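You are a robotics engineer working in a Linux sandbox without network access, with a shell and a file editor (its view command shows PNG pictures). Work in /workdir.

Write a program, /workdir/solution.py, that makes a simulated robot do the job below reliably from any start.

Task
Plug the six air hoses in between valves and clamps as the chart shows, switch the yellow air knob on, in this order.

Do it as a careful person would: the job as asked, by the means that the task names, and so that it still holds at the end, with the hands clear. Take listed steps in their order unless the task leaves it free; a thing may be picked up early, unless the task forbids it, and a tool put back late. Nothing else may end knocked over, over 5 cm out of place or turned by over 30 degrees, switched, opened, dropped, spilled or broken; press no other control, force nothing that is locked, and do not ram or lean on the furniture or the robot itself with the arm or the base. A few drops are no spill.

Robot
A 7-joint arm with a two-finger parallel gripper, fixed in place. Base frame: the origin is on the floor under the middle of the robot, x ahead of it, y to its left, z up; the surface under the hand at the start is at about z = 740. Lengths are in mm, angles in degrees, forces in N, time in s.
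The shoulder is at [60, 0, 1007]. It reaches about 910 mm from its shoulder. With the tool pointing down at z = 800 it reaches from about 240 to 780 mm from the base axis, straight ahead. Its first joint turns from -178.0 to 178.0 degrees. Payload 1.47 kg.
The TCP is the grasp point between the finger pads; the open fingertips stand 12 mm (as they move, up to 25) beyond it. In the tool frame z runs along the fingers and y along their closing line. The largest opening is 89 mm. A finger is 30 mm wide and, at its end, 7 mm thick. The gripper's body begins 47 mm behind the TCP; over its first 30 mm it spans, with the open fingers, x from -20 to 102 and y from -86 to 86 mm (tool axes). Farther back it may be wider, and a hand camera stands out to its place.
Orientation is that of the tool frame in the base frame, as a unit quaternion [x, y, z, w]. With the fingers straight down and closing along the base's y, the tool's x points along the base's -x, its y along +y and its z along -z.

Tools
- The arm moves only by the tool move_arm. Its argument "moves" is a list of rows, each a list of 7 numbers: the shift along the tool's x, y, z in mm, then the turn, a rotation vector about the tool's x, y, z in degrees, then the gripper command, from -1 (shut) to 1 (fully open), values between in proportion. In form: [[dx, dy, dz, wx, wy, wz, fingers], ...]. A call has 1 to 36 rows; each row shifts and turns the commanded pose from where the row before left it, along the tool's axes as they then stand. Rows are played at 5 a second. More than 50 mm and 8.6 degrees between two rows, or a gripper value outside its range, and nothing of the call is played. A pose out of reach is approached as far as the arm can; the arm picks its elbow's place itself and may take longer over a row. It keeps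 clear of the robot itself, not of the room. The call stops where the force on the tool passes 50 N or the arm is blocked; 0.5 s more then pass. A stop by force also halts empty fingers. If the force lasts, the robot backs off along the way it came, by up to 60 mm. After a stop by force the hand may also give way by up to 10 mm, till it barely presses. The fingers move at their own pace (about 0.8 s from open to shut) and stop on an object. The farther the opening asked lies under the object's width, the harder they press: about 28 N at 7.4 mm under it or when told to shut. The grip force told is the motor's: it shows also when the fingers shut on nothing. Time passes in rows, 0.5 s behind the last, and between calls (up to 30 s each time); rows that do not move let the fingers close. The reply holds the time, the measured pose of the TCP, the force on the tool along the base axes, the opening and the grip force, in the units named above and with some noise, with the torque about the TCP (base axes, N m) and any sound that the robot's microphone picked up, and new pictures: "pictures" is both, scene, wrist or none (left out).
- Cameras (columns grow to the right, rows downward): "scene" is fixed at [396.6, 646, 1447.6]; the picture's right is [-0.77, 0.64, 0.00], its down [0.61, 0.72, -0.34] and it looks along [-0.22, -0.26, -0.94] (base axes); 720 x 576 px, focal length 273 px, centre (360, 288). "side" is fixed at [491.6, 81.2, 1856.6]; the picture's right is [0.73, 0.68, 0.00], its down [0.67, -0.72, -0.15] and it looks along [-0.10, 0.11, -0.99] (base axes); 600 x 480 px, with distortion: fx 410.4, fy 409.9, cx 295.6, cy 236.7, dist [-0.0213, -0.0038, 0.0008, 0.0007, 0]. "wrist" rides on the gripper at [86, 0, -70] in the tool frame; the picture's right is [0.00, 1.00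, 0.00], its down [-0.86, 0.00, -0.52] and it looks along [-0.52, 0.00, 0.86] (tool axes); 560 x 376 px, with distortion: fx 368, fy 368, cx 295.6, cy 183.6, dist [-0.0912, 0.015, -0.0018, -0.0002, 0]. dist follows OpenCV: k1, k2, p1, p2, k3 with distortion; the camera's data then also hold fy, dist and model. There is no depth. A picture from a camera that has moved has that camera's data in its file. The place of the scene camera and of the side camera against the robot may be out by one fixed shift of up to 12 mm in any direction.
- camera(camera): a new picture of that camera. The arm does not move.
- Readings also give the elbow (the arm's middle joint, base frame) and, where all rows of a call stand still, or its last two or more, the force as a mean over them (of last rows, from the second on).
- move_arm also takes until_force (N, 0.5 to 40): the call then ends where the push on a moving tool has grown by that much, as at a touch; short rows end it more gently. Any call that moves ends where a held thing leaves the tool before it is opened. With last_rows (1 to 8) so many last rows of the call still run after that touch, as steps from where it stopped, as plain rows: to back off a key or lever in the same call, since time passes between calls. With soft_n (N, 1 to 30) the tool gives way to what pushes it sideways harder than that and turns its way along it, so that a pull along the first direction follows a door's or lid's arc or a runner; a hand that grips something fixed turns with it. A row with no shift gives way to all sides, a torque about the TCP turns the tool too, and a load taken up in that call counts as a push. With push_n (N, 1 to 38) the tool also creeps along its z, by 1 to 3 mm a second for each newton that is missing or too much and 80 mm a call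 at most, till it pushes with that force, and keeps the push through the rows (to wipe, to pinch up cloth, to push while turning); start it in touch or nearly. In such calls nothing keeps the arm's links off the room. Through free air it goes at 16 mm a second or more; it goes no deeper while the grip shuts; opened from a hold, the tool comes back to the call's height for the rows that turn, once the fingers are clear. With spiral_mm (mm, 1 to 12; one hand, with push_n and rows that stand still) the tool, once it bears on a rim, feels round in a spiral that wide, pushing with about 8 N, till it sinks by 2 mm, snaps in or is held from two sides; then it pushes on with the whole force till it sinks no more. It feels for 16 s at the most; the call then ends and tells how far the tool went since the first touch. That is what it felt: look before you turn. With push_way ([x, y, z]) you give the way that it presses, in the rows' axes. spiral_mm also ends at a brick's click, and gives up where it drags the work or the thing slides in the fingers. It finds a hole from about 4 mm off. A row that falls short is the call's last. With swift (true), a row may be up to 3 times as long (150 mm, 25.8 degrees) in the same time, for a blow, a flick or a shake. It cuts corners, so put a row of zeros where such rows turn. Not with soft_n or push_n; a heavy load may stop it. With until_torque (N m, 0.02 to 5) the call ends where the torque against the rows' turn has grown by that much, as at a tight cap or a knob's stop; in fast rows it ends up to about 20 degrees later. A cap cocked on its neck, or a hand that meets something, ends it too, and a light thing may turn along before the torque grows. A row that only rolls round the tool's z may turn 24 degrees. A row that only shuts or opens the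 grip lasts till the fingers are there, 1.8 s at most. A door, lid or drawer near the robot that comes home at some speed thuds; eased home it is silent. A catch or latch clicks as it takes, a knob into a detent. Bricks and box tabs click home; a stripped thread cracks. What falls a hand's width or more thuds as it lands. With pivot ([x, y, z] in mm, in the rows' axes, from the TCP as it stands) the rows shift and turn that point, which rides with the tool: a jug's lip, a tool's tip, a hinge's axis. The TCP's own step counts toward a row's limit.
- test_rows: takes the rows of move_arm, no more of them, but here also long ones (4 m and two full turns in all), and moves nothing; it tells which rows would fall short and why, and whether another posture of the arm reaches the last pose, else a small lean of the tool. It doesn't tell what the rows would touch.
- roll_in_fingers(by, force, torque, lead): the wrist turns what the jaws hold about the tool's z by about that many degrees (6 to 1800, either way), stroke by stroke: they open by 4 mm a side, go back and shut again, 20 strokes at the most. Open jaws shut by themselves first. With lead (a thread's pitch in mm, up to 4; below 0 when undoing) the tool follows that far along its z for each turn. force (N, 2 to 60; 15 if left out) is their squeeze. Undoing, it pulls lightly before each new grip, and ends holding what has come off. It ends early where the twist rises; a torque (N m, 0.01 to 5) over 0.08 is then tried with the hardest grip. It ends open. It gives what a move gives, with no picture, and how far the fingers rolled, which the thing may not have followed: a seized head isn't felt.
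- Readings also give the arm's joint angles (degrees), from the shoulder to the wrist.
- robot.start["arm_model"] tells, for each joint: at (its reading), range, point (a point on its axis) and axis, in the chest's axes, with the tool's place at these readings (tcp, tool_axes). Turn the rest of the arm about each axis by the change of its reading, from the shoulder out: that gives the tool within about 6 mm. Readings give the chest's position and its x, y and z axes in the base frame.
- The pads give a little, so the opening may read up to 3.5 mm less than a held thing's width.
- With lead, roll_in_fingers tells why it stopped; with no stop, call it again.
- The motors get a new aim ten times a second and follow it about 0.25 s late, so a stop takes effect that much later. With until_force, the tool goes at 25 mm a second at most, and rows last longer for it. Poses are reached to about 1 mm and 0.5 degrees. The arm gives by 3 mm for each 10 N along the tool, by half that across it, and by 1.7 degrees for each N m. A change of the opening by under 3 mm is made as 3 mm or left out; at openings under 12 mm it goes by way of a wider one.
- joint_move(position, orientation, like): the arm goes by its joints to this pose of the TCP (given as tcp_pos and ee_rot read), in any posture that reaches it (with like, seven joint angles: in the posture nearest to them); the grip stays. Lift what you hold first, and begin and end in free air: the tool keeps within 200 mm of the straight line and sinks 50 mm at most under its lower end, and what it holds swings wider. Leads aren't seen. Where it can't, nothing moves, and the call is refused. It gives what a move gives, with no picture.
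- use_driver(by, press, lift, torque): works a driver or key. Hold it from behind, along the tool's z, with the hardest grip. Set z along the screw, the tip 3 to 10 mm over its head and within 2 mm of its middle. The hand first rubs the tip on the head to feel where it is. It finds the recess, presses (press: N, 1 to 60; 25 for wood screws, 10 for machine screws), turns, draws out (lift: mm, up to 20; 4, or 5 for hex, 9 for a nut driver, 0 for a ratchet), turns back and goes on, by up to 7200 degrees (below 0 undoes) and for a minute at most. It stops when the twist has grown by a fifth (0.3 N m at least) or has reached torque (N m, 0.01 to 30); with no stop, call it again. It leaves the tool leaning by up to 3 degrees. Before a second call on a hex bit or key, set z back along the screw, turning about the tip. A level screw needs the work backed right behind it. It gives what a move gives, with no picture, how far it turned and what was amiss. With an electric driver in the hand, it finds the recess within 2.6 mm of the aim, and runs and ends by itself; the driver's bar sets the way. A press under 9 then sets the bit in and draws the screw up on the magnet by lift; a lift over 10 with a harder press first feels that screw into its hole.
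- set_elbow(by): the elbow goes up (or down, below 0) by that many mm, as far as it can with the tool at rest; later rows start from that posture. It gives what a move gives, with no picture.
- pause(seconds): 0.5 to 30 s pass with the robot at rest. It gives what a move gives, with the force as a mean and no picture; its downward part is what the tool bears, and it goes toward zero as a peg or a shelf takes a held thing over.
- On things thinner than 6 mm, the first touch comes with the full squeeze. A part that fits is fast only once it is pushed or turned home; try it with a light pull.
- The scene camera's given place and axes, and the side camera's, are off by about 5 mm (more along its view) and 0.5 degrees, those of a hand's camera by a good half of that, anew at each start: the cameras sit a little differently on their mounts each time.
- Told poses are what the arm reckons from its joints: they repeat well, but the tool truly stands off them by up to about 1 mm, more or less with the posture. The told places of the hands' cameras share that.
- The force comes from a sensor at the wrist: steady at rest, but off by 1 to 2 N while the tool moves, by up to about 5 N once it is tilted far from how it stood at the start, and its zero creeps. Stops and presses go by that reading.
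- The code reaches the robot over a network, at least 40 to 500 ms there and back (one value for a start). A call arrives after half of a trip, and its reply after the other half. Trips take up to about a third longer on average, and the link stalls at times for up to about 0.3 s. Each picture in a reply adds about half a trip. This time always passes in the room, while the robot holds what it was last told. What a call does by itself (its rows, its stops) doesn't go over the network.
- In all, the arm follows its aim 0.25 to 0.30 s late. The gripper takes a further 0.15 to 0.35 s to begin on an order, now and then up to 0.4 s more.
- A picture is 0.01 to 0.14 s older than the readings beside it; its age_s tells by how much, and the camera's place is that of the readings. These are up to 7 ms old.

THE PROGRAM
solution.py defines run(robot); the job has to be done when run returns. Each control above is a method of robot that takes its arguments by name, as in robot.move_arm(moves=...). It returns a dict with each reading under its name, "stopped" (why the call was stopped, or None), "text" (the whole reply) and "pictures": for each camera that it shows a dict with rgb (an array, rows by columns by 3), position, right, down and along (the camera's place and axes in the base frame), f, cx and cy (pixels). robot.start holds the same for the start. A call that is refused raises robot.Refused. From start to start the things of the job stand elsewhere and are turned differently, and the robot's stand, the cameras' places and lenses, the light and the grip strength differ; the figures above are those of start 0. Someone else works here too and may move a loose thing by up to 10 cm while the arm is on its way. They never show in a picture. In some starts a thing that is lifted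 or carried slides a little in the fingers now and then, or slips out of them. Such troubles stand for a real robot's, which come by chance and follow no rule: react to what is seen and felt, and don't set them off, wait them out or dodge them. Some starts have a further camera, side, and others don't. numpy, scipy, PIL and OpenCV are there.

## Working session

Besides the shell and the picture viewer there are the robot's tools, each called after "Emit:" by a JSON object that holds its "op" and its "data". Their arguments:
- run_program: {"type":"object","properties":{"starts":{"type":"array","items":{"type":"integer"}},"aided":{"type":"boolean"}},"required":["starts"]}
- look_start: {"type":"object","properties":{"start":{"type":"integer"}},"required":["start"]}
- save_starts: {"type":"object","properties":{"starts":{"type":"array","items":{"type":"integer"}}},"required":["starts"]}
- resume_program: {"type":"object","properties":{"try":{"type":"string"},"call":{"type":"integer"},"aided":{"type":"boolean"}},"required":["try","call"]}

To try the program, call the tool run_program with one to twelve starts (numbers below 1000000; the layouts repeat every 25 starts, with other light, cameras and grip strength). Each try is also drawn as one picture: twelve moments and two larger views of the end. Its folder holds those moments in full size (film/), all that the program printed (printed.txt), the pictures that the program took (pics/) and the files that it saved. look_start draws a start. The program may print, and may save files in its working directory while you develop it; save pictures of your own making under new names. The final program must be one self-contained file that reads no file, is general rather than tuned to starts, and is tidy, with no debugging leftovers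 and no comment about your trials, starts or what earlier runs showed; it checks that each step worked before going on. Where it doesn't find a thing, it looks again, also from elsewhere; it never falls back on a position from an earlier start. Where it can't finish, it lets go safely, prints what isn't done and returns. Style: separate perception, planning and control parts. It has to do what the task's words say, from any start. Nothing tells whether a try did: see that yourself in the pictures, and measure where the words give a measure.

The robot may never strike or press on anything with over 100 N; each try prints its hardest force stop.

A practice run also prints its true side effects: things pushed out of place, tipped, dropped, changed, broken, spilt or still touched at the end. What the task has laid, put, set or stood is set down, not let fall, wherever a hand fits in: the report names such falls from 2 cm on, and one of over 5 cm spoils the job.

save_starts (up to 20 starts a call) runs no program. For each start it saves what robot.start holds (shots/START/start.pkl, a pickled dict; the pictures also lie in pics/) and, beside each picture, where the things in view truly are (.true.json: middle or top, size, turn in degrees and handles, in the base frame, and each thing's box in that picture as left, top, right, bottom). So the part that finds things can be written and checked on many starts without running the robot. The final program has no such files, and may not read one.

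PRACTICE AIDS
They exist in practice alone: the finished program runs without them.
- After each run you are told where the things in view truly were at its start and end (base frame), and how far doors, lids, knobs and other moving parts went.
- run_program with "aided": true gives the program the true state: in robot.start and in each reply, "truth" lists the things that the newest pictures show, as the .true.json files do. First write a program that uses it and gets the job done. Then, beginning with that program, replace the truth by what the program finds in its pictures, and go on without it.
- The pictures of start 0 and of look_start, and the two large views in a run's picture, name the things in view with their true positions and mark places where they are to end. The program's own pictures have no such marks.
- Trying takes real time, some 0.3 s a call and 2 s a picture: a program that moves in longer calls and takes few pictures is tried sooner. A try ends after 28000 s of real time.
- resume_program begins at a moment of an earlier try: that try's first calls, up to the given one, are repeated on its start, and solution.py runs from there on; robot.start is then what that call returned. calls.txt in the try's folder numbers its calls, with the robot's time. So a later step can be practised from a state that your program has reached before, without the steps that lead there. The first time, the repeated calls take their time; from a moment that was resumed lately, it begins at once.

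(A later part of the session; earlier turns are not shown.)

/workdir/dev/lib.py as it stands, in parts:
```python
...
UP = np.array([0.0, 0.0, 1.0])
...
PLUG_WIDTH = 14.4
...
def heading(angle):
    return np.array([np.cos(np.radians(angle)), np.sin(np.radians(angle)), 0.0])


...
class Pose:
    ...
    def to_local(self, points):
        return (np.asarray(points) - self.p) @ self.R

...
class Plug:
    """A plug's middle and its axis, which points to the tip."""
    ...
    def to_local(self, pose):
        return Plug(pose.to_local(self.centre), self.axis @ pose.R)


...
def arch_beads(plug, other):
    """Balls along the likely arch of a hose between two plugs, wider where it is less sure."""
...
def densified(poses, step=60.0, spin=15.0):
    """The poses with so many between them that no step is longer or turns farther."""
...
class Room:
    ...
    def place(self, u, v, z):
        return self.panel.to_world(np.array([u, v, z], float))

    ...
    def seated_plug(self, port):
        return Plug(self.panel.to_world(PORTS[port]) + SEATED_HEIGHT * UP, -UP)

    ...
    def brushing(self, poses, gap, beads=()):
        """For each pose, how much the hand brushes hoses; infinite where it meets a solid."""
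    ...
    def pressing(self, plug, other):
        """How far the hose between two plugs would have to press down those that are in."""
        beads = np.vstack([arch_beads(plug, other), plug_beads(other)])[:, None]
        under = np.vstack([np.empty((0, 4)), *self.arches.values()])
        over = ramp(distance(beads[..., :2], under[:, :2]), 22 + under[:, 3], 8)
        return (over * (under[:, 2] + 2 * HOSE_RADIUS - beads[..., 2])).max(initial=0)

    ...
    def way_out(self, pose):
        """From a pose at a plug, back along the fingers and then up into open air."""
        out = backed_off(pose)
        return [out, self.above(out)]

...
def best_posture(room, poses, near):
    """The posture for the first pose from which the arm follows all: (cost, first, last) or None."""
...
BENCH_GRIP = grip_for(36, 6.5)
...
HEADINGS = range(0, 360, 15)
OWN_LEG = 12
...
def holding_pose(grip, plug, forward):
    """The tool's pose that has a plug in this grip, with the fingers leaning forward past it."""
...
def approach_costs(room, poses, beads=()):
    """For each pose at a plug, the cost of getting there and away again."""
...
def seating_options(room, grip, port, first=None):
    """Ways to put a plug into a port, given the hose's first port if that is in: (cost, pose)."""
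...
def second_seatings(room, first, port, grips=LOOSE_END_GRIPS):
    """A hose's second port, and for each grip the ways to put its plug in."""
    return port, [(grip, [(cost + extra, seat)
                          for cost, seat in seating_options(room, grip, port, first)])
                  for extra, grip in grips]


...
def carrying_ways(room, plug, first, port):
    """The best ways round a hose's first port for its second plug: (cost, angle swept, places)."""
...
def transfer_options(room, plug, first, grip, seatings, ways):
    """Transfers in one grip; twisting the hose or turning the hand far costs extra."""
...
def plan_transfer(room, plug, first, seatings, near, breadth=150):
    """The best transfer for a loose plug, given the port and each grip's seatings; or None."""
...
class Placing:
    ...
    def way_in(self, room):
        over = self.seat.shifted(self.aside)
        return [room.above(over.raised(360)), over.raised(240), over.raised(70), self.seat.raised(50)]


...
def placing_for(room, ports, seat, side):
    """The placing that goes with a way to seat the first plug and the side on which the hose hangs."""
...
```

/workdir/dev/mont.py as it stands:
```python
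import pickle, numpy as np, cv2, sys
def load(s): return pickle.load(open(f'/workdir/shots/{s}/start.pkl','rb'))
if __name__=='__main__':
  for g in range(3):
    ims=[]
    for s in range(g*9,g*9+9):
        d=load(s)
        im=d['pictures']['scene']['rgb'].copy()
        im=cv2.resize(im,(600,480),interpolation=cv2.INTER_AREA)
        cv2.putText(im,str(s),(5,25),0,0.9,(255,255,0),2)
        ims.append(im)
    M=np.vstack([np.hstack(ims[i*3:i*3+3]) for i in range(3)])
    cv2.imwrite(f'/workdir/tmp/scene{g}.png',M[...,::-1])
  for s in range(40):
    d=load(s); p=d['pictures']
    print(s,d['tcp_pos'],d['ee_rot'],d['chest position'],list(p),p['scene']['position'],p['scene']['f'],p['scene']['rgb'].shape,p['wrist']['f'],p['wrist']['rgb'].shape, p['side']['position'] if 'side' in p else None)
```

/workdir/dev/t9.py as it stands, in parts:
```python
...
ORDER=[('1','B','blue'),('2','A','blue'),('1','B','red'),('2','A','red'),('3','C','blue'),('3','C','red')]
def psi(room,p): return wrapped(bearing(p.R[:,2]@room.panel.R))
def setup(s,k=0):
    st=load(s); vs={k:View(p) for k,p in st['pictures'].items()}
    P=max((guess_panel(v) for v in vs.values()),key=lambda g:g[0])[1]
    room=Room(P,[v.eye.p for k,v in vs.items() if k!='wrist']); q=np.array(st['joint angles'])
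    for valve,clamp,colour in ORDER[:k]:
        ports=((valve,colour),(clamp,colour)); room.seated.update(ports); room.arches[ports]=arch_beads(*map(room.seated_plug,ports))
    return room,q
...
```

```bash
cd /workdir; cat src/c_*.py; cd dev; cat tap.py logs.py resume.py mk.sh ed.py; ls
```

```text
# Marks by which a plug is known: (station, offset across, what shows there, weight).
PLUG_MARKS = ([(5, side, "brass", 1.0) for side in (-4.5, 0, 4.5)]
              + [(13, 0, "brass", 1.5), (19, 0, "brass", 1.0), (-9, 0, "brass", -2.0),
                 (29, 0, "brass", -1.0), (17, -8, "brass", -1.0), (17, 8, "brass", -1.0)]
              + [(s, side, "hose", 0.7) for s in (-4, -10, -16) for side in (-4.5, 0, 4.5)]
              + [(-27, 0, "hose", 0.7), (-36, 0, "hose", 0.7), (6, 0, "hose", -1.0),
                 (-32, -8, "hose", -0.5), (-32, 8, "hose", -0.5)])


def plug_likeness(view, colour, centres, axes):
    """How much the picture looks like a plug at each of these centres and axes, up to 1."""
    sideways = unit(np.cross(axes, centres - view.eye.p))
    nearer = np.cross(axes, sideways)
    score = 0
    for station, offset, what, weight in PLUG_MARKS:
        radius = sum(part[2] for part in PLUG_PARTS if part[0] <= station < part[1])
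        bulge = np.sqrt(max(radius ** 2 - offset ** 2, 0))
        marks = centres + station * axes + offset * sideways + bulge * nearer
        score = score + weight * view.sample(view.maps[colour if what == "hose" else what], marks)
    return score / sum(max(mark[3], 0) for mark in PLUG_MARKS)


def plug_image(eye, rays, plug, softness):
    """The shares of brass and of hose colour that a plug gives along rays from the eye."""
    lean = rays @ plug.axis
    slant = np.sqrt(np.maximum(1 - lean ** 2, 1e-4))
    towards = plug.centre - eye
    miss = np.abs(np.cross(rays, plug.axis) @ towards) / slant
    station = (lean * (rays @ towards) - towards @ plug.axis) / slant ** 2
    brass, hose = np.zeros(len(rays)), np.zeros(len(rays))
    for first, last, radius, is_brass in PLUG_PARTS[::-1 if lean.mean() > 0 else 1]:
        bulge = np.sqrt(np.maximum(radius ** 2 - miss ** 2, 0)) * np.abs(lean)
        beyond = (np.abs(station - (first + last) / 2) - (last - first) / 2) * slant - bulge
        cover = ramp(np.maximum(miss - radius, beyond), softness, -softness)
        hidden = cover * (ramp(miss, radius + softness, radius - softness) > 0)
        brass = np.maximum(brass, cover) if is_brass else brass * (1 - hidden)
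        hose = hose * (1 - hidden) if is_brass else np.maximum(hose, cover)
    return brass, hose


def plug_patch(view, colour, plug, panel):
    """Rays round a plug in a picture, what they show, and whether that says anything of it."""
    ends = view.project(plug.at(np.array([-30.0, 22.0])))
    scale = view.focal[0] / distance(plug.centre, view.eye.p)
    mask = np.zeros(view.rgb.shape[:2], np.uint8)
    cv2.line(mask, *map(tuple, np.round(ends).astype(int).tolist()), 1, max(int(24 * scale), 3))
    rows, columns = np.nonzero(mask * view.unhidden)
    stride = max(int(scale / 1.2), 1)
    picked = (rows % stride == 0) & (columns % stride == 0)
    rows, columns = rows[picked], columns[picked]
    if len(rows) < 20:
        return None
    rays = view.rays(np.column_stack([columns, rows]))
    reach = distance(plug.centre, view.eye.p)
    free = box_range(panel, PANEL_PARTS, view.eye.p, rays) > reach - 8
    return rays, [(view.maps[what][rows, columns],
                   free & ~np.isfinite(box_range(panel, PAINTED[what], view.eye.p, rays)))
                  for what in ("brass", colour)], max(1.2 / scale, 0.8)


def fit_plug(views, colour, plug, panel, firmness=(0.02, 0.02, 0.02, 0.01, 0.01), frame=np.eye(3)):
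    """Refine a plug by its outline in pictures; returns it and how well it fits, up to 1.

    The plug is held to its first place along the frame's axes, and to its first axis sideways and
    upwards, with the given firmness.
    """
    swing = np.array(across(plug.axis, frame[:, 2]))

    def moved(x):
        return Plug(plug.centre + frame @ x[:3], unit(plug.axis + np.radians(x[3:]) @ swing))

    def pairs(x, blur):
        return [(shown[usable], seen[usable]) for view, (rays, layers, softness) in patches
                for shown, (seen, usable) in zip(
                    plug_image(view.eye.p, rays, moved(x), softness * blur), layers)]

    def misfit(x, blur):
        return np.concatenate([shown - seen for shown, seen in pairs(x, blur)] + [x * firmness])

    x = np.zeros(5)
    for blur in (2.5, 1.0):
        patches = [(view, patch) for view in views
                   if (patch := plug_patch(view, colour, moved(x), panel))]
        if not patches:
            return plug, 0.0
        x = least_squares(misfit, x, args=(blur,), diff_step=None, x_scale=1.0, max_nfev=12,
                          ftol=1e-4).x
    shown, seen = (np.concatenate(side) for side in zip(*pairs(x, 1.0)))
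    return moved(x), float(np.minimum(shown, seen).sum() / (shown.sum() + 20))


def pinched(plug):
    """A plug in the tool's frame, once the pads have centred it."""
    return Plug(plug.centre * [1, 0, 1], unit(plug.axis * [1, 0, 1]))


def fit_held_plug(view, colour, grip, panel):
    """How a plug lies in the fingers, and how well that fits the picture."""
    sight = unit(grip.centre - LENS_PLACE)
    frame = view.hand.R @ np.column_stack([sight, np.cross([0, 1, 0], sight), [0, 1, 0]])
    plug, fit = fit_plug([view], colour, grip.to_world(view.hand), panel, (2, 0.05, 2, 1, 2), frame)
    return plug.to_local(view.hand), fit


def distinct(centres, axes, scores, least, most):
    """The best of many guesses at plugs, none of which overlaps a better one."""
    stations, found = np.linspace(-14, 14, 8), []
    spines = centres[:, None] + stations[:, None] * axes[:, None]
    left = np.nonzero(scores > least)[0]
    while len(left) and len(found) < most:
        best = left[scores[left].argmax()]
        found.append(Plug(centres[best], axes[best]))
        left = left[distance(spines[left, :, None], spines[best]).min(axis=(1, 2)) > 7]
    return found


def bright_pixels(image, stride):
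    rows, columns = np.nonzero(image[::stride, ::stride] > 0.6)
    return np.column_stack([columns, rows]) * stride


def find_lying_plugs(view, colour, panel):
    """The plugs of a colour that lie on the bench."""
    pixels = bright_pixels(view.maps["brass"], max(int(500 / (view.eye.p[2] - BENCH_Z)), 1))
    if not len(pixels):
        return []
    rays = view.rays(pixels)
    collars = view.eye.p + rays * ((panel.p[2] + LYING_Z - view.eye.p[2]) / rays[:, 2:])
    local = panel.to_local(collars)
    collars = collars[(rays[:, 2] < 0) & (local[:, 0] > BENCH_FRONT - 20)
                      & (box_distance(local, PAINTED["brass"]) > 15)][:3000]
    ways = np.array([heading(angle) for angle in range(0, 360, 5)])
    axes = np.tile(ways, (len(collars), 1))
    centres = np.repeat(collars, len(ways), axis=0) - 5 * axes
    return distinct(centres, axes, plug_likeness(view, colour, centres, axes), 0.6, 8)


def collar_places(views, panel, seated):
    """Places where two pictures show brass that is neither the knob nor a seated plug."""
    known = PAINTED["brass"] + [(u - 6, u + 6, v - 6, v + 6, z, z + 7)
                                for u, v, z in (PORTS[port] for port in seated)]
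    strange = [view.maps["brass"] * (1 - view.outline(panel, known)).astype(np.float32)
               for view in views]
    heights = panel.p[2] + np.arange(LYING_Z - 2, 1000, 2.0)
    places = [np.empty((0, 3))]
    for (view, brass), (other, its_brass) in itertools.combinations(zip(views, strange), 2):
        pixels = bright_pixels(brass, 2)
        if len(pixels):
            rays = view.rays(pixels[::len(pixels) // 2000 + 1])[:, None]
            points = view.eye.p + rays * (heights[:, None] - view.eye.p[2]) / rays[..., 2:]
            places.append(points[other.sample(cv2.dilate(its_brass, None), points) > 0.5])
    places = np.unique(np.round(np.vstack(places) / 3), axis=0) * 3
    return places[box_distance(panel.to_local(places), PANEL_PARTS) > 2]


def find_loose_plugs(views, colour, panel, seated, zone):
    """The plugs of a colour in a zone but in no port, from pictures from different sides."""
    collars = collar_places(views, panel, seated)
    collars = collars[box_distance(panel.to_local(collars), [zone]) < 0]
    collars = collars[::len(collars) // 1500 + 1]
    ways = np.array([np.sin(tilt) * heading(angle) - np.cos(tilt) * UP
                     for tilt in np.radians(np.arange(0.1, 140, 10))
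                     for angle in np.arange(0, 360, 10 / np.sin(tilt))])
    axes = np.tile(ways, (len(collars), 1))
    centres = np.repeat(collars, len(ways), axis=0) - 6 * axes
    coloured = sum(view.sample(view.maps[colour], centres - 15 * axes) > 0.5 for view in views) > 1
    if not coloured.any():
        return []
    centres, axes = centres[coloured], axes[coloured]
    scores = np.sort([plug_likeness(view, colour, centres, axes) for view in views], axis=0)
    fits = [fit_plug(views, colour, guess, panel)
            for guess in distinct(centres, axes, scores[-2:].mean(axis=0), 0.55, 7)]
    return [plug for plug, fit in sorted(fits, key=lambda pair: -pair[1]) if fit > 0.6]


def shows_no_plug(view, plug):
    """Whether a picture shows that a plug which should be here is not."""
    spine = plug.at(np.linspace(-30, -12, 10))
    coloured = cv2.dilate(np.maximum(view.maps["red"], view.maps["blue"]), None)
    return view.sample(view.unhidden, spine).min() > 0.9 and view.sample(coloured, spine).mean() < 0.4


def knob_angle(view, panel):
    """Where the knob's mark points in the panel's frame (0 is off, 90 on); None if it is hidden."""
    angles = np.arange(-180, 180, 2)
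    marks = np.array([[KNOB + radius * heading(angle) + offset * heading(angle + 90)
                       for radius in range(7, 17) for offset in (-3.6, 0, 3.6)]
                      for angle in angles])
    shine = np.log(view.sample(view.rgb, panel.to_world(marks))[..., 0] + 8)
    left, middle, right = np.median(shine.reshape(len(angles), -1, 3), axis=1).T
    contrast = cv2.blur(np.minimum(left, right) - middle, (1, 3))[:, 0]
    return float(angles[contrast.argmax()]) if contrast.max() > 0.1 else None


@dataclass
class Hose:
    """A hose on the bench: its plugs and its middle line from the first to the second."""
    plugs: tuple
    line: np.ndarray
    crossed: list = ()

    def reversed(self):
        return Hose(self.plugs[::-1], self.line[::-1],
                    [(len(self.line) - 1 - place, above) for place, above in self.crossed])

    @property
    def side(self):
        """1 where the other leg belongs on the left, looking along the first plug; else -1."""
        turns = wrapped(np.diff(bearing(np.diff(self.line, axis=0))))
        return -1 if turns.sum() > 0 else 1

    @property
    def untwisted(self):
        """Whether it lies as an open U, so that it is known how it will hang."""
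        half = len(self.line) // 2
        return distance(self.line[:half - 6, None], self.line[half + 6:]).min() > 18


def hose_ridges(view, colour):
    """An image that is brightest along the middle of hoses, and middling behind the fingers."""
    shine = view.rgb[..., 0 if colour == "red" else 2]
    solid = view.maps[colour] > 0.9
    level = np.percentile(shine[solid], 70) if solid.any() else 255.0
    ridges = cv2.GaussianBlur(view.maps[colour] * np.minimum(shine / level, 1), (0, 0), 1.0)
    return np.where(view.unhidden > 0, ridges, 0.45).astype(np.float32)


def trace_leg(view, ridges, plug, height, sense):
    """Likely courses of a hose from a plug to the top of its bend: (scores, lines, bearings)."""
    step = HOSE_LENGTH / 2 / len(HOSE_BENDS)
    lines = np.append(plug.at(-PLUG_TIP)[:2], height)[None, None]
    bearings, scores = np.array([bearing(-plug.axis)]), np.zeros(1)
    choices = np.array([-20, -12, -7, -3.5, -1.5, 0, 1.5, 3.5, 7, 12, 20])
    for k, usual in enumerate(sense * HOSE_BENDS):
        parent = np.repeat(np.arange(len(lines)), len(choices))
        extra = np.tile(choices, len(lines))
        onward = bearings[parent] + usual + extra
        way = np.column_stack([np.cos(np.radians(onward)), np.sin(np.radians(onward)), 0 * extra])
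        place = lines[parent, -1] + step * way
        total = (scores[parent] + view.sample(ridges, place)
                 + view.sample(ridges, place - step / 2 * way)
                 - (0.015 if k > 1 else 0.002) * np.abs(extra) * np.minimum(np.abs(extra), 10))
        order = np.argsort(-total)[:1500]
        cells = np.round(place[order, :2] / 1.5) @ [1e6, 1e3] + np.round(onward[order] / 4)
        best = order[np.sort(np.unique(cells, return_index=True)[1])[:250]]
        lines = np.concatenate([lines[parent[best]], place[best, None]], axis=1)
        bearings, scores = onward[best], total[best]
    return scores, lines, bearings


def join_legs(leg, other):
    """The best whole line from two sets of legs that bend towards each other, and its score."""
    (worth, lines, ways), (other_worth, other_lines, other_ways) = leg, other
    apart = distance(lines[:, None, -1], other_lines[:, -1])
    kink = np.abs(wrapped(ways[:, None] - other_ways + 180))
    total = (worth[:, None] + other_worth - 0.6 * np.maximum(apart - 5, 0)
             - 0.1 * np.maximum(kink - 15, 0))
    a, b = np.unravel_index(total.argmax(), total.shape)
    top = (lines[a, -1] + other_lines[b, -1]) / 2
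    return total[a, b], np.vstack([lines[a, :-1], top, other_lines[b, -2::-1]])


def trace_hoses(view, colour, plugs, panel):
    """Pair plugs by following their hoses to where they meet."""
    ridges, height = hose_ridges(view, colour), panel.p[2] + BENCH_Z + 4
    legs = [{sense: trace_leg(view, ridges, plug, height, sense) for sense in (1, -1)}
            for plug in plugs]
    joined = {(i, j): max((join_legs(legs[i][sense], legs[j][-sense]) for sense in (1, -1)),
                          key=lambda join: join[0])
              for i, j in itertools.combinations(range(len(plugs)), 2)}
    sets = [pairs for count in range(4) for pairs in itertools.combinations(joined, count)
            if len(set(sum(pairs, ()))) == 2 * count]
    best = max(sets, key=lambda pairs: sum(joined[pair][0] - 55 for pair in pairs))
    return [Hose((plugs[i], plugs[j]), joined[i, j][1]) for i, j in best]


def crossings(hose, other):
    """Where two hoses cross, as fractional places in the lines of each."""
    a, b = hose.line[:-1, None, :2], other.line[None, :-1, :2]
    da, db = np.diff(hose.line, axis=0)[:, None, :2], np.diff(other.line, axis=0)[None, :, :2]

    def cross(first, second):
        return first[..., 0] * second[..., 1] - first[..., 1] * second[..., 0]

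    s, t = cross(b - a, db) / (cross(da, db) + 1e-9), cross(b - a, da) / (cross(da, db) + 1e-9)
    return [(i + s[i, j], j + t[i, j])
            for i, j in zip(*np.nonzero((s >= 0) & (s < 1) & (t >= 0) & (t < 1)))]


def along_line(line, places):
    return np.stack([np.interp(places, np.arange(len(line)), part) for part in line.T], axis=-1)


def shading_break(view, colour, hose, place):
    """How sharply the shading changes along a hose near a place; the upper hose's does not."""
    points = along_line(hose.line, place + np.linspace(-2.2, 2.2, 41)) + 3 * UP
    sideways = np.cross(unit(np.gradient(points, axis=0)), UP)
    band = points[:, None] + sideways[:, None] * np.linspace(-1.5, 1.5, 5)[:, None]
    shine = np.log(view.sample(view.rgb, band)[..., 0 if colour == "red" else 2] + 5)
    return float(np.abs(shine[4:] - shine[:-4]).mean())


def crossings_of(view, colour, hose, hoses):
    """Where others cross a hose: (place in its line, how clearly it lies on top, or below 0 not)."""
    return [(place, np.log(shading_break(view, colour, other, its)
                           / shading_break(view, colour, hose, place)))
            for other in hoses if other is not hose for place, its in crossings(hose, other)]


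def find_hoses(view, colour, panel):
    """The hoses of a colour on the bench, and all plugs seen there."""
    plugs = find_lying_plugs(view, colour, panel)
    hoses = trace_hoses(view, colour, plugs, panel)
    for hose in hoses:
        hose.crossed = crossings_of(view, colour, hose, hoses)
    return hoses, plugs


# ---- dev only ----
import pickle, time, traceback
NOTES = []
class Tap:
    def __init__(s, robot):
        s._r = robot; s.start = robot.start; s.Refused = robot.Refused; s.log = [('start', {}, robot.start)]; s.t0 = time.time()
    def __getattr__(s, name):
        f = getattr(s._r, name)
        def call(**kw):
            try: r = f(**kw)
            except s.Refused as e:
                s.log.append((name, kw, {'refused': str(e)})); print('REFUSED', name, str(e)[:100]); raise
            s.log.append((name, kw, r)); return r
        return call
def _plain(x, d=0):
    if isinstance(x, View): return ('view', getattr(x, 'call', None))
    if isinstance(x, Room): return ('room', _plain(x.panel), set(x.seated), dict(x.arches), x.loose_end, x.cameras)
    if hasattr(x, '__dataclass_fields__'): return (type(x).__name__, {k: _plain(getattr(x, k)) for k in x.__dataclass_fields__})
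    if isinstance(x, (list, tuple)): return type(x)(_plain(v) for v in x)
    if isinstance(x, dict): return {k: _plain(v) for k, v in x.items()}
    if isinstance(x, set): return set(x)
    if isinstance(x, (Job, Arm)): return None
    return x
_depth = [0]
def _spy(f, name, deep=True):
    def g(*a, **k):
        n = len(TAP.log); args = _plain(a); t = time.process_time(); _depth[0] += deep
        try: r = f(*a, **k)
        except Setback as e:
            NOTES.append((name, n, args, ('Setback', str(e)), len(TAP.log))); raise
        finally: _depth[0] -= deep
        if not _depth[0]: NOTES.append((name, n, args, _plain(r), len(TAP.log)))
        return r
    return g
for _n in 'fit_panel plate_white read_chart find_hoses fit_plug fit_held_plug find_loose_plugs knob_angle plan_pick plan_fetch plan_placings plan_second_plug plan_knob plan_shifting'.split() + globals().get('SPIED', []):
    if _n in globals(): globals()[_n] = _spy(globals()[_n], _n)
for _c in (Job, Arm):
    for _n in 'grasp enter_port set_down seat_plug plug_in_first plug_in_second switch_on push_home holds_fast recover shut_on'.split():
        if hasattr(_c, _n): setattr(_c, _n, _spy(getattr(_c, _n), _n, False))
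_look = Arm.look
def _l(self):
    v = _look(self); v.call = len(TAP.log) - 1; return v
Arm.look = _l
_run = run
def run(robot):
    global TAP
    TAP = t = Tap(robot)
    try: _run(t)
    except Exception: print(traceback.format_exc()[-900:])
    finally:
        last = [r for _, _, r in t.log if 'time_s' in r][-1]
        print('real %.0f cpu %.0f robot %.0f calls %d' % (time.time() - t.t0, time.process_time(), last['time_s'], len(t.log)))
        pickle.dump((t.log, NOTES), open('log.pkl', 'wb'))
from lib import *
import pickle, glob
def read(run):
    return pickle.load(open(f'/workdir/runs/{run}/log.pkl','rb'))
def views_of(log, mount=np.zeros(6), white=np.ones(3), P=None):
    out=[]; last=None
    for i,(name,kw,r) in enumerate(log):
        if 'tcp_pos' in r: last=r
        if i and 'wrist' in r.get('pictures',{}):
            v=View(r['pictures']['wrist'],Pose(np.array(last['tcp_pos']),Rotation.from_quat(last['ee_rot']).as_matrix()),last['finger_gap']); v.correct(mount,white,P); v.call=i; out.append(v)
    return out
def surveys():
    for d in sorted(glob.glob('/workdir/runs/00[89]_*')):
        run=d.split('/')[-1]; log,notes=read(run); p,R,mount,white=notes[0]
        vs=views_of(log,mount,white); 
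        yield run.split('start')[1], Pose(p,R), vs, ({'blue':vs[3:5],'red':vs[6:8]} if len(vs)==8 else {'blue':vs[3:4],'red':vs[5:6]})
def sheet(ims,cols,name='a'):
    h=max(i.shape[0] for i in ims); w=max(i.shape[1] for i in ims); M=np.zeros((h*-(-len(ims)//cols),w*cols,3),np.uint8)
    for k,i in enumerate(ims): M[k//cols*h:k//cols*h+i.shape[0],k%cols*w:k%cols*w+i.shape[1]]=np.clip(i,0,255)
    cv2.imwrite(f'/workdir/tmp/{name}.png',M[...,::-1])
def label(im,t):
    im=np.ascontiguousarray(np.clip(im,0,255).astype(np.uint8)); cv2.putText(im,str(t),(3,16),0,0.55,(255,255,0),2); return im
np.set_printoptions(suppress=True, precision=1, linewidth=200)
def thaw(x):
    if isinstance(x,tuple) and len(x)==2 and isinstance(x[0],str) and isinstance(x[1],dict) and x[0] in globals(): return globals()[x[0]](**{k:thaw(v) for k,v in x[1].items()})
    if isinstance(x,tuple) and len(x)==6 and isinstance(x[0],str) and x[0]=='room':
        r=Room(thaw(x[1]),x[5]); r.seated,r.arches,r.loose_end=x[2:5]; return r
    if isinstance(x,(list,tuple)): return type(x)(thaw(v) for v in x)
    if isinstance(x,dict): return {k:thaw(v) for k,v in x.items()}
    return x
class Run:
    def __init__(s,run):
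        s.name=run; s.log,notes=read(run); s.notes=[(n,a,thaw(args),thaw(r),b) for n,a,args,r,b in notes]
        fp=[n for n in s.notes if n[0]=='fit_panel']; s.P,s.mount=fp[-1][3]; s.white=[n for n in s.notes if n[0]=='plate_white'][-1][3]
        s.views={v.call:v for v in views_of(s.log,s.mount,s.white,s.P)}
    def pose(s,i):
        while 'tcp_pos' not in s.log[i][2]: i-=1
        r=s.log[i][2]; return Pose(np.array(r['tcp_pos']),Rotation.from_quat(r['ee_rot']).as_matrix())
    def of(s,name): return [n for n in s.notes if n[0]==name]
    def truth(s,i,zmin=752): return [(t['name'][0],s.P.to_local(np.array(t['centre'])).round(),t['tilt']) for t in s.log[i][2].get('truth',[]) if 'plug' in t['name'] and t['centre'][2]>zmin]
    def dump(s,a=1,b=None,q=False):
        for i in range(a,min(b or len(s.log),len(s.log))):
            n,kw,r=s.log[i]
            if 'refused' in r: print(i,n,'REFUSED',np.round(kw.get('like',0))); continue
            if n=='camera': print(i,'camera',*['%s%s%s'%t for t in s.truth(i)]); continue
            p=s.pose(i); z=p.R[:,2]@s.P.R
            print(i,n[:4],len(kw.get('moves',[])),kw.get('until_force',''),'t',r['time_s'],s.P.to_local(p.p),'psi %.0f tilt %.0f cam %.0f'%(bearing(z),angle_between(z,-UP),bearing(p.R[:,0]@s.P.R)),'F',np.array(r['contact_force'])@s.P.R,'gap',r['finger_gap'],r.get('heard',''),(r['stopped'] or '')[:60],np.round(r['joint angles']).astype(int) if q else '')
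    def pics(s,calls,cols=3,scale=1,name='a'):
        sheet([label(cv2.resize(s.views[c].rgb,None,fx=scale,fy=scale),c) for c in calls],cols,name)
def story(r,a=0,b=10**6):
    """events and changes of the plugs over the panel"""
    ev={}
    for n in r.notes:
        if n[0] in ('plug_in_first','plug_in_second','grasp','seat_plug','set_down','recover','switch_on','check_plugs'):
            ev.setdefault(n[1],[]).insert(0,n[0]+(' '+''.join(n[2][2]) if n[0]=='seat_plug' else ''))
            if isinstance(n[3],tuple) and n[3] and isinstance(n[3][0],str) and n[3][0]=='Setback' and n[0] in('plug_in_first','plug_in_second','switch_on'): ev.setdefault(n[4],[]).insert(0,'!!'+n[3][1][:40])
    last={}
    for i,(n,kw,x) in enumerate(r.log):
        if not a<=i<b: continue
        out=list(ev.get(i,[]))
        for c,p,t in r.truth(i):
            if abs(p[1])>200: continue
            key=next((k for k,v in last.items() if v[0]==c and distance(v[1],p)<1.8 and abs(v[2]-t)<5),None)
            if key is None: out.append('%s(%d,%d,%d)%d'%(c,*p,t)); last={k:v for k,v in last.items() if not(v[0]==c and distance(v[1],p)<8)}; last[i,len(out)]=(c,p,t)
        if x.get('heard'): out.append(str(x['heard']))
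        if out: print(i,' '.join(out),end=' | ')
    print()
def arches(r,a=0,b=10**6):
    """changes of the hoses over the panel: centroid, top"""
    last=[]
    for i,(n,kw,x) in enumerate(r.log):
        if not a<=i<b: continue
        out=[]
        for t in x.get('truth',[]):
            if 'air hose' in t['name']:
                c=r.P.to_local(np.array(t['centre'])); k=np.append(c,t['top_z'])
                if abs(c[1])<200 and 760<c[2]<960 and not any(n==t['name'] and distance(k,o)<7 for n,o in last):
                    last=[(n,o) for n,o in last if not(n==t['name'] and distance(k,o)<25)]+[(t['name'],k)]; out.append('%s(%d,%d,%d)^%d'%(t['name'][0],*k))
        if out: print(i,*out,end=' | ')
    print()
# resume.py run call  -> ctx.py with make_job(robot) holding the state of that moment
import sys
from logs import *
r=Run(sys.argv[1]); call=int(sys.argv[2])
rooms=[(n[1],a) for n in r.notes for a in n[2] if isinstance(a,Room)]
before=[x for x in rooms if x[0]<=call+1]; room=max(before or rooms[:1],key=lambda x:x[0])[1]
seated=set(room.seated)
for n in r.of('seat_plug'):
    if n[4]<=call+1 and n[3] is None: seated.add(n[2][2])
L=lambda x: 'None' if x is None else 'np.array(%s)'%np.round(x,5).tolist()
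open('ctx.py','w').write(f'''
def make_job(robot):
    robot.start.setdefault('pictures', {{}})
    job = Job(robot); job.overviews = {{}}
    room = job.room = Room(Pose({L(r.P.p)}, Rotation.from_matrix({L(r.P.R)}).as_matrix()), {L(room.cameras)})
    job.arm.panel = room.panel; job.arm.mount, job.arm.white = {L(r.mount)}, {L(r.white)}
    job.arm.opening = 0.0 if job.arm.gap < 17 else job.arm.gap
    room.seated = {seated!r}; room.loose_end = {L(room.loose_end)}
    for a, b in {list(room.arches)!r}: room.arches[a, b] = arch_beads(room.seated_plug(a), room.seated_plug(b))
    NOTES.append(('fit_panel', 0, (), _plain((room.panel, job.arm.mount)), 0)); NOTES.append(('plate_white', 0, (), job.arm.white, 0))
    return job
''')
print('seated',seated)
#!/bin/bash
# mk.sh extra...  -> solution.py from the parts in src plus extras from dev
cd /workdir/dev; cat ../src/[a-g]_*.py > lib.py; cat lib.py "$@" > /workdir/solution.py; python3 -m py_compile /workdir/solution.py
def edit(p, *pairs):
    p='/workdir/src/'+p if '/' not in p else p
    s=open(p).read()
    for a,b in pairs:
        if isinstance(a,tuple):
            i=s.index(a[0]); j=s.index(a[1],i) if a[1] else len(s); s=s[:i]+b+s[j:]
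        else:
            assert s.count(a)==1,(p,a,s.count(a)); s=s.replace(a,b)
    open(p,'w').write(s)
base.py
boxes.py
calib.py
coarse.pkl
coarse.py
ctx.py
e1.py
e2.py
e3.py
e4.py
ed.py
ex.py
fake.py
feas.py
grid.py
grip.py
kin.py
kinl.py
lib.py
logs.py
m.py
mk.sh
mont.py
mont2.py
off0.pkl
p1.py
p2.py
p3.py
prof.py
rect.py
resume.py
stats.py
survey.py
t1.py
t10.py
t11.py
t2.py
t3.py
t4.py
t5.py
t6.py
t7.py
t8.py
t9.py
tap.py
tri.py
x1.py
x2.py
x3.py
x4.py
x5.py
x6.py
```

```bash
cd /workdir/dev; cat t6.py t9.py t11.py x6.py; ./mk.sh tap.py; time python3 t6.py 0
```

```text
import sys,time
from lib import *
from mont import load
ORDER=[('1','B','blue'),('2','A','blue'),('1','B','red'),('2','A','red'),('3','C','blue'),('3','C','red')]
def psi(room,p): return wrapped(bearing(p.R[:,2]@room.panel.R))
for s in map(int,sys.argv[1:]):
    st=load(s); vs={k:View(p) for k,p in st['pictures'].items()}
    P=max((guess_panel(v) for v in vs.values()),key=lambda g:g[0])[1]
    room=Room(P,[v.eye.p for k,v in vs.items() if k!='wrist']); q=np.array(st['joint angles'])
    print('== start',s,'robot at',P.to_local(SHOULDER).round())
    for valve,clamp,colour in ORDER:
            ports=((valve,colour),(clamp,colour)); t=time.time()
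            best=plan_placings(room,ports,q); print(valve,clamp,colour,'%.1fs'%(time.time()-t))
            for side,pl in best.items():
                room.seated.add(pl.ports[0]); room.loose_arches[0]=arch_beads(room.seated_plug(pl.ports[0]),pl.landing); t=time.time()
                r=plan_transfer(room,pl.landing,pl.ports[0],second_seatings(room,*pl.ports),q)
                print('  %2d %s cost %.0f psi %.0f land %s'%(side,pl.ports[0][0],pl.cost,psi(room,pl.seat),P.to_local(pl.landing.centre)[:2].round()),end=' ')
                if r: print('| cost %.0f slant %.0f psi %.0f>%.0f spin %.0f via %s'%(r.cost,np.degrees(np.arcsin(r.grip.axis[0])),psi(room,r.take),psi(room,r.seat),r.yaws[1]-r.yaws[0],P.to_local(r.places[6]).round()),'%.1fs'%(time.time()-t))
                else: print('NO SECOND')
                room.seated.remove(pl.ports[0]); room.loose_arches={}
            room.seated.update(ports); room.arches[ports]=arch_beads(*map(room.seated_plug,ports))
    k=plan_knob(room,0,q); print('knob',k and ((k[0][0].R.T@P.R)[[0,2]].round(2).tolist(),k[1].round()))
import sys,time
from lib import *
from mont import load
np.set_printoptions(suppress=True, precision=0, linewidth=220)
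ORDER=[('1','B','blue'),('2','A','blue'),('1','B','red'),('2','A','red'),('3','C','blue'),('3','C','red')]
def psi(room,p): return wrapped(bearing(p.R[:,2]@room.panel.R))
def setup(s,k=0):
    st=load(s); vs={k:View(p) for k,p in st['pictures'].items()}
    P=max((guess_panel(v) for v in vs.values()),key=lambda g:g[0])[1]
    room=Room(P,[v.eye.p for k,v in vs.items() if k!='wrist']); q=np.array(st['joint angles'])
    for valve,clamp,colour in ORDER[:k]:
        ports=((valve,colour),(clamp,colour)); room.seated.update(ports); room.arches[ports]=arch_beads(*map(room.seated_plug,ports))
    return room,q
if __name__=='__main__':
  s=int(sys.argv[1])
  for k in range(6):
    room,q=setup(s,k); valve,clamp,colour=ORDER[k]
    for port in ((valve,colour),(clamp,colour)):
        o=sorted(seating_options(room,BENCH_GRIP,port),key=lambda o:psi(room,o[1]))
        print(port,' '.join('%.0f:%.0f+%.0f'%(psi(room,p),c-reach_cost(p)/2,reach_cost(p)/2) for c,p in o))
        for side in (1,-1): print('     ',side,' '.join('%.0f:%.0f'%(psi(room,p),x) for c,p in o if (x:=c+placing_cost(room,port,p,bearing(p.R[:,2])-side*63)[0])<220))
from t9 import *
for s in range(25):
    out=''
    for k,first,port in ((2,('1','red'),('B','red')),(3,('2','red'),('A','red')),(5,('3','red'),('C','red'))):
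        room,q=setup(s,k) if k==2 else (room,q)
        for valve,clamp,colour in ORDER[:k]:
            ports=((valve,colour),(clamp,colour)); room.seated.update(ports); room.arches[ports]=arch_beads(*map(room.seated_plug,ports))
        o=sorted([(c,psi(room,p),np.degrees(np.arcsin(g.axis[0]))) for g,ss in second_seatings(room,first,port)[1][:3] for c,p in ss])
        out+=' | '+port[0]+' '+' '.join('%.0f@%.0f/%.0f'%x for x in o[:3])
    print(s,room.panel.to_local(SHOULDER)[:2],out)

def run(robot):
    job = make_job(robot); arm = job.arm; room = job.room
    port = room.seated_plug(('1', 'blue')).centre
    def show(tag, pic=False):
        t = ''
        if pic:
            r = robot.camera(camera='wrist'); t = [(room.panel.to_local(np.array(t['centre'])).round().astype(int).tolist(), t['tilt']) for t in r['truth'] if 'blue hose plug' in t['name'] and t['centre'][2] > 760]
        print(tag, room.panel.to_local(arm.pose.p).round(1), (arm.force @ room.panel.R).round(1), arm.reply.get('heard') or '', t)
        return arm.reply.get('heard')
    R = arm.pose.R; arm.tare = np.array([0.9, 0.3, 1.2])
    show('start', True)
    arm.bear(14, R); show('push'); arm.bear(16, R, port); show('push tw', True); arm.bear(0, R)
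    z = arm.pose.p[2]
    for pull in (8, 12, 16, 20, 24, 28, 32):
        arm.bear(-pull, R); a = show(pull); arm.bear(-pull, R); a = show(pull) or a
        arm.bear(-pull, R, port); a = show('tw', True) or a
        if a or arm.pose.p[2] > z + 14: break
    arm.go(arm.pose.raised(40), step=10); show('up', True)
    for k in range(3):
        arm.go(arm.pose.raised(50), step=15); show('up', True)
    robot.pause(seconds=2); show('still', True)
== start 0 robot at [-518.  105. 1007.]
1 B blue 14.5s
  -1 B cost 95 psi 15 land [64. 61.] | cost 33 slant 42 psi -90>-60 spin 30 via [ 16.  73. 853.] 2.8s
   1 1 cost 151 psi -165 land [-88. 110.] | cost 111 slant 42 psi -75>75 spin 150 via [-87. -13. 854.] 4.3s
2 A blue 10.1s
  -1 A cost 135 psi -15 land [ 76. 179.] | cost 113 slant 42 psi -60>60 spin 120 via [-56. 167. 853.] 3.1s
   1 A cost 149 psi -105 land [-35. 116.] | cost 81 slant 42 psi 15>45 spin 30 via [-85.  48. 853.] 3.3s
1 B red 12.9s
   1 1 cost 152 psi -90 land [-145.   10.] | cost 89 slant 42 psi 45>75 spin 30 via [-57. -83. 854.] 3.6s
2 A red 3.1s
  -1 2 cost 132 psi 90 land [-145.   38.] | cost 74 slant 42 psi -75>-90 spin -15 via [-77. 145. 854.] 3.6s
3 C blue 11.0s
   1 C cost 121 psi -15 land [  50. -194.] | cost 76 slant 42 psi 45>30 spin -15 via [ -44. -154.  853.] 4.0s
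3 C red 11.5s
   1 3 cost 443 psi -30 land [ -91. -113.] | cost 99 slant 42 psi 15>75 spin 60 via [ -15. -162.  854.] 3.5s
knob ([[-0.87, 0.0, -0.5], [0.5, -0.0, -0.87]], array([ 117.,   31., -117.,  125.,   58.,   60.,  110.]))
real	1m32.811s
user	1m31.693s
sys	0m0.129s
```

```bash
cd /workdir; ls runs | tr '\n' ' '; cat shots/0/pics/000_scene.true.json | head -c 2500
```

```text
003_start0 004_start0 005_start0 006_start0 007_start0 008_start1 008_start13 008_start17 008_start8 009_start0 009_start15 009_start19 009_start2 009_start20 009_start21 009_start22 009_start23 009_start24 009_start31 009_start4 009_start9 010_start13 010_start15 010_start21 010_start31 011_start0 011_start1 011_start15 011_start17 012_start0 013_start15 014_start0 014_start1 014_start15 014_start17 015_start15 016_start15 017_start15 018_start15 019_start0 019_start1 019_start15 019_start17 020_start1 {"time_s": 0.0, "things": [{"name": "blue air hose", "centre": [123.0, 468.0, 744.0], "corners": [[49.0, 470.0, 743.0], [201.0, 413.0, 748.0], [218.0, 462.0, 748.0], [65.0, 513.0, 743.0]], "top_z": 748.0, "box": [364, 247, 425, 282]}, {"name": "blue hose plug", "centre": [221.0, 406.0, 748.0], "size": [17.0, 15.0, 46.0], "yaw": -54.0, "tilt": 90, "foot_top_z": [740.0, 757.0], "box": [348, 263, 364, 271]}, {"name": "blue hose plug", "centre": [238.0, 455.0, 748.0], "size": [17.0, 15.0, 46.0], "yaw": 25.0, "tilt": 91, "foot_top_z": [740.0, 757.0], "box": [354, 279, 371, 288]}, {"name": "blue air hose", "centre": [276.0, 537.0, 746.0], "corners": [[212.0, 572.0, 751.0], [319.0, 449.0, 748.0], [355.0, 487.0, 748.0], [244.0, 604.0, 749.0]], "top_z": 752.0, "box": [336, 300, 403, 332]}, {"name": "blue hose plug", "centre": [333.0, 434.0, 748.0], "size": [17.0, 15.0, 46.0], "yaw": -115.0, "tilt": 91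, "foot_top_z": [739.0, 758.0], "box": [321, 296, 339, 303]}, {"name": "blue hose plug", "centre": [369.0, 471.0, 748.0], "size": [17.0, 15.0, 46.0], "yaw": -138.0, "tilt": 90, "foot_top_z": [739.0, 758.0], "box": [319, 315, 337, 323]}, {"name": "blue air hose", "centre": [303.0, 601.0, 746.0], "corners": [[229.0, 607.0, 744.0], [382.0, 550.0, 750.0], [394.0, 582.0, 748.0], [247.0, 648.0, 743.0]], "top_z": 750.0, "box": [343, 322, 411, 360]}, {"name": "blue hose plug", "centre": [402.0, 543.0, 749.0], "size": [17.0, 15.0, 46.0], "yaw": -145.0, "tilt": 87, "foot_top_z": [739.0, 759.0], "box": [326, 343, 344, 353]}, {"name": "blue hose plug", "centre": [413.0, 572.0, 748.0], "size": [17.0, 15.0, 46.0], "yaw": -88.0, "tilt": 91, "foot_top_z": [740.0, 757.0], "box": [329, 356, 348, 365]}, {"name": "red air hose", "centre": [672.0, -39.0, 744.0], "corners": [[588.0, 6.0, 748.0], [708.0, -105.0, 743.0], [738.0, -71.0, 743.0], [624.0, 43.0, 748.0]], "top_z": 748.0, "box": [106, 239, 166, 263]}, {"name": "red hose plug", "centre": [573.0, 20.0, 748.0], "size": [17.0, 15.0, 46.0], "yaw": 2.0, "tilt": 90, "foot_top_z": [740.0, 757.0], "box": [166, 242, 184, 248]}, {"name": "red hose plug", "centre": [609.0, 58.0, 748.0], "size": [17.0, 15.0, 46.0], "yaw": -84.0, "tilt": 90, "foot_top_z": [740.0, 757.0], "box": [161, 258, 178, 264]}, {"name": "red air hose", "centre": [767.0, 29.0, 744.0], "corners": [[678.0, 61.0, 748.0], [811.0, -32.0, 743.0], [836.0, 6.0, 743.0], [707.0, 105.0, 748.0]], "top_z": 748.0, "box": [81, 276, 145, 302]}, {"name": "red hose plug", "centre": [662.0, 74
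```

```bash
cd /workdir/dev; cat > t12.py <<'EOF'
from t9 import *
s,k=int(sys.argv[1]),int(sys.argv[2])
room,q=setup(s,k); valve,clamp,colour=ORDER[k]
ports=((valve,colour),(clamp,colour))
for order in (ports,ports[::-1]):
    print(order)
    for c,seat in sorted(seating_options(room,BENCH_GRIP,order[0]),key=lambda o:psi(room,o[1])):
        if c>300: continue
        out='  psi %4.0f seat %3.0f'%(psi(room,seat),c)
        for side in (1,-1):
            pl=placing_for(room,order,seat,side)
            br=room.brushing(densified(pl.way_in(room)[1:], 50), PLUG_WIDTH).max(); pr=0.5*room.pressing(room.seated_plug(order[0]),pl.landing)
            out+=' | %2d land %s lc %3.0f br %3.0f pr %3.0f'%(side,room.panel.to_local(pl.landing.centre)[:2],pl.cost-br-pr,br,pr)
            if c+pl.cost<250:
                path = pl.way_in(room) + [pl.seat] + room.way_out(pl.seat)
                f=best_posture(room,path,q); out+=' post %s'%(f and round(f[0]))
        print(out)
EOF
python3 t12.py 0 5
```

```text
(('3', 'red'), ('C', 'red'))
  psi  -30 seat 171 |  1 land [ -91. -113.] lc 129 br  12 pr   0 | -1 land [  3. -16.] lc 143 br 166 pr  37
  psi  -15 seat  37 |  1 land [ -39. -109.] lc 154 br 114 pr   0 | -1 land [-8.  2.] lc 177 br 118 pr  73
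  psi    0 seat   3 |  1 land [ -23. -112.] lc 136 br 125 pr  17 | -1 land [-23.  16.] lc 187 br 125 pr 103
  psi   15 seat   3 |  1 land [ -8. -98.] lc 115 br 154 pr  87 | -1 land [-53.  34.] lc 198 br  92 pr  85
  psi   30 seat   0 |  1 land [  0. -94.] lc  86 br  66 pr 118 | -1 land [-74.  36.] lc 191 br  41 pr  48
  psi   45 seat   0 |  1 land [ 10. -74.] lc  81 br 132 pr 115 | -1 land [-106.   23.] lc 159 br   0 pr   0 post 45
  psi   60 seat   1 |  1 land [ 14. -52.] lc  97 br 228 pr  52 | -1 land [-124.   11.] lc 113 br   0 pr   0 post 42
  psi   75 seat   0 |  1 land [ 12. -31.] lc 105 br 262 pr   6 | -1 land [-137.   -5.] lc  77 br   1 pr   0 post 40
  psi   90 seat   5 |  1 land [  6. -24.] lc 129 br 213 pr  16 | -1 land [-145.  -10.] lc  38 br  27 pr   0 post 40
(('C', 'red'), ('3', 'red'))
  psi   60 seat 143 |  1 land [ 168. -133.] lc 118 br  57 pr   0 | -1 land [ 49. -53.] lc  38 br 186 pr   0
  psi   75 seat  19 |  1 land [164. -81.] lc  94 br 115 pr   0 post None | -1 land [ 41. -56.] lc  49 br 174 pr   0 post 58
```

```bash
cd /workdir/dev; cat > t13.py <<'EOF'
from t9 import *
room,q=setup(0,5)
first,port=('3','red'),('C','red')
for land in ((-145,-10),(-137,-5),(-91,-113)):
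  plug=Plug(room.place(*land,763),-UP)
  seatings=second_seatings(room,first,port)
  print(land,[(round(c),round(psi(room,s))) for c,s in seatings[1][0][1]])
  ways=carrying_ways(room,plug,first,port)
  print([(round(c),round(s),room.panel.to_local(p[6]).round()) for c,s,p in ways[:4]])
  grip,seats=seatings[1][0]
  own = arch_beads(room.seated_plug(first), plug)[:-OWN_LEG]
  takes = [holding_pose(grip, plug, heading(yaw)) for yaw in HEADINGS]
  print('takes',[(round(psi(room,t)),round(c)) for c,t in zip(approach_costs(room,takes,own),takes) if np.isfinite(c)])
  opts=sorted(transfer_options(room,plug,first,grip,seats,ways),key=lambda o:o.cost)
  for o in opts[:40:4]:
    b=room.brushing(densified(o.path(), 60)[1:-1], PLUG_WIDTH)
    path = room.way_out(o.take)[::-1] + o.path() + room.way_out(o.seat)
    f=best_posture(room,path,q)
    print('  %.0f psi %.0f>%.0f spin %.0f'%(o.cost,psi(room,o.take),psi(room,o.seat),o.yaws[1]-o.yaws[0]),room.panel.to_local(o.places[6]).round(),b.round(),f and round(f[0]))
  r=plan_transfer(room,plug,first,seatings,q); print('=>',r and r.cost)
EOF
python3 t13.py
```

```text
(-145, -10) [(450, 0), (450, 15), (450, 30), (424, 45), (163, 60), (30, 75), (450, -90)]
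[(62, 187, array([-124., -171.,  854.])), (63, 187, array([-124., -171.,  909.])), (65, 187, array([-138., -203.,  854.])), (65, 187, array([-110., -139.,  854.]))]
takes [(-45, 22), (-30, 23), (-15, 29), (0, 30), (15, 33), (30, 26), (45, 27), (60, 37), (75, 48), (90, 83), (-90, 23), (-75, 16), (-60, 14)]
  121 psi -60>75 spin 135 [-124. -171.  854.] [0. 0. 0. 0. 0. 0. 0. 0. 0. 0. 0. 0. 0. 3.] None
  125 psi -60>75 spin 135 [-138. -203.  854.] [0. 0. 0. 0. 0. 0. 0. 0. 0. 0. 0. 0. 0. 3.] None
  126 psi -60>75 spin 135 [-124. -171.  969.] [0. 0. 0. 0. 0. 0. 0. 0. 0. 0. 0. 0. 0. 0. 0. 0. 0. 3.] None
  128 psi -75>75 spin 150 [-110. -139.  909.] [0. 0. 0. 0. 0. 0. 0. 0. 0. 0. 0. 0. 0. 0. 0. 3.] None
  131 psi -90>75 spin 165 [-124. -171.  854.] [0. 0. 0. 0. 0. 0. 0. 0. 0. 0. 0. 0. 0. 3.] 155
  134 psi -45>75 spin 120 [-110. -139.  854.] [0. 0. 0. 0. 0. 0. 0. 0. 0. 0. 0. 0. 0. 3.] None
  135 psi -90>75 spin 165 [-138. -203.  854.] [0. 0. 0. 0. 0. 0. 0. 0. 0. 0. 0. 0. 0. 3.] None
  136 psi -45>75 spin 120 [-124. -171.  969.] [0. 0. 0. 0. 0. 0. 0. 0. 0. 0. 0. 0. 0. 0. 0. 0. 0. 3.] None
  137 psi -30>75 spin 105 [-110. -139.  854.] [0. 0. 0. 0. 0. 0. 0. 0. 0. 0. 0. 0. 0. 3.] None
  139 psi -30>75 spin 105 [-124. -171.  969.] [0. 0. 0. 0. 0. 0. 0. 0. 0. 0. 0. 0. 0. 0. 0. 0. 0. 3.] None
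=> 133.72211786647017
(-137, -5) [(450, 0), (450, 15), (450, 30), (424, 45), (163, 60), (30, 75), (450, -90)]
[(63, 192, array([-129., -166.,  854.])), (64, 192, array([-129., -166.,  909.])), (67, 192, array([-145., -197.,  854.])), (67, 192, array([-113., -135.,  854.]))]
takes [(-30, 28), (-15, 26), (0, 32), (15, 37), (30, 28)]
  140 psi -30>75 spin 105 [-129. -166.  854.] [0. 0. 0. 0. 0. 0. 0. 0. 0. 0. 0. 0. 0. 3.] None
  143 psi -30>75 spin 105 [-145. -197.  854.] [0. 0. 0. 0. 0. 0. 0. 0. 0. 0. 0. 0. 0. 3.] None
  144 psi -30>75 spin 105 [-145. -197.  909.] [0. 0. 0. 0. 0. 0. 0. 0. 0. 0. 0. 0. 0. 0. 0. 3.] None
  145 psi -30>75 spin 105 [-129. -166.  969.] [0. 0. 0. 0. 0. 0. 0. 0. 0. 0. 0. 0. 0. 0. 0. 0. 0. 3.] None
  147 psi 0>75 spin 75 [-129. -166.  854.] [0. 0. 0. 0. 0. 0. 0. 0. 0. 0. 0. 0. 0. 3.] None
  150 psi 30>75 spin 45 [-145. -197.  909.] [0. 0. 0. 0. 0. 0. 0. 0. 0. 0. 0. 0. 0. 0. 0. 3.] 57
  151 psi 30>75 spin 45 [-129. -166.  969.] [0. 0. 0. 0. 0. 0. 0. 0. 0. 0. 0. 0. 0. 0. 0. 0. 0. 3.] 57
  154 psi 15>75 spin 60 [-129. -166.  854.] [0. 0. 0. 0. 0. 0. 0. 0. 0. 0. 0. 0. 0. 3.] 66
  158 psi 15>75 spin 60 [-145. -197.  909.] [0. 0. 0. 0. 0. 0. 0. 0. 0. 0. 0. 0. 0. 0. 0. 3.] 67
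  162 psi -15>75 spin -270 [  5. 101. 969.] [  0.   0.   0.   0.   0.   0.   0.   0.   0.   0.   0.   0.   0.   5.  45. 120. 125.  54.  18.   1.   4.   0.   0.   0.   0.   0.   0.   0.   0.   3.] None
=> 139.92245332142872
(-91, -113) [(450, 0), (450, 15), (450, 30), (424, 45), (163, 60), (30, 75), (450, -90)]
[(42, 88, array([ -15., -162.,  854.])), (43, 88, array([ -15., -162.,  909.])), (46, 88, array([   0., -193.,  854.])), (46, 88, array([ -30., -130.,  854.]))]
takes []
=> 127.68862632900166
```

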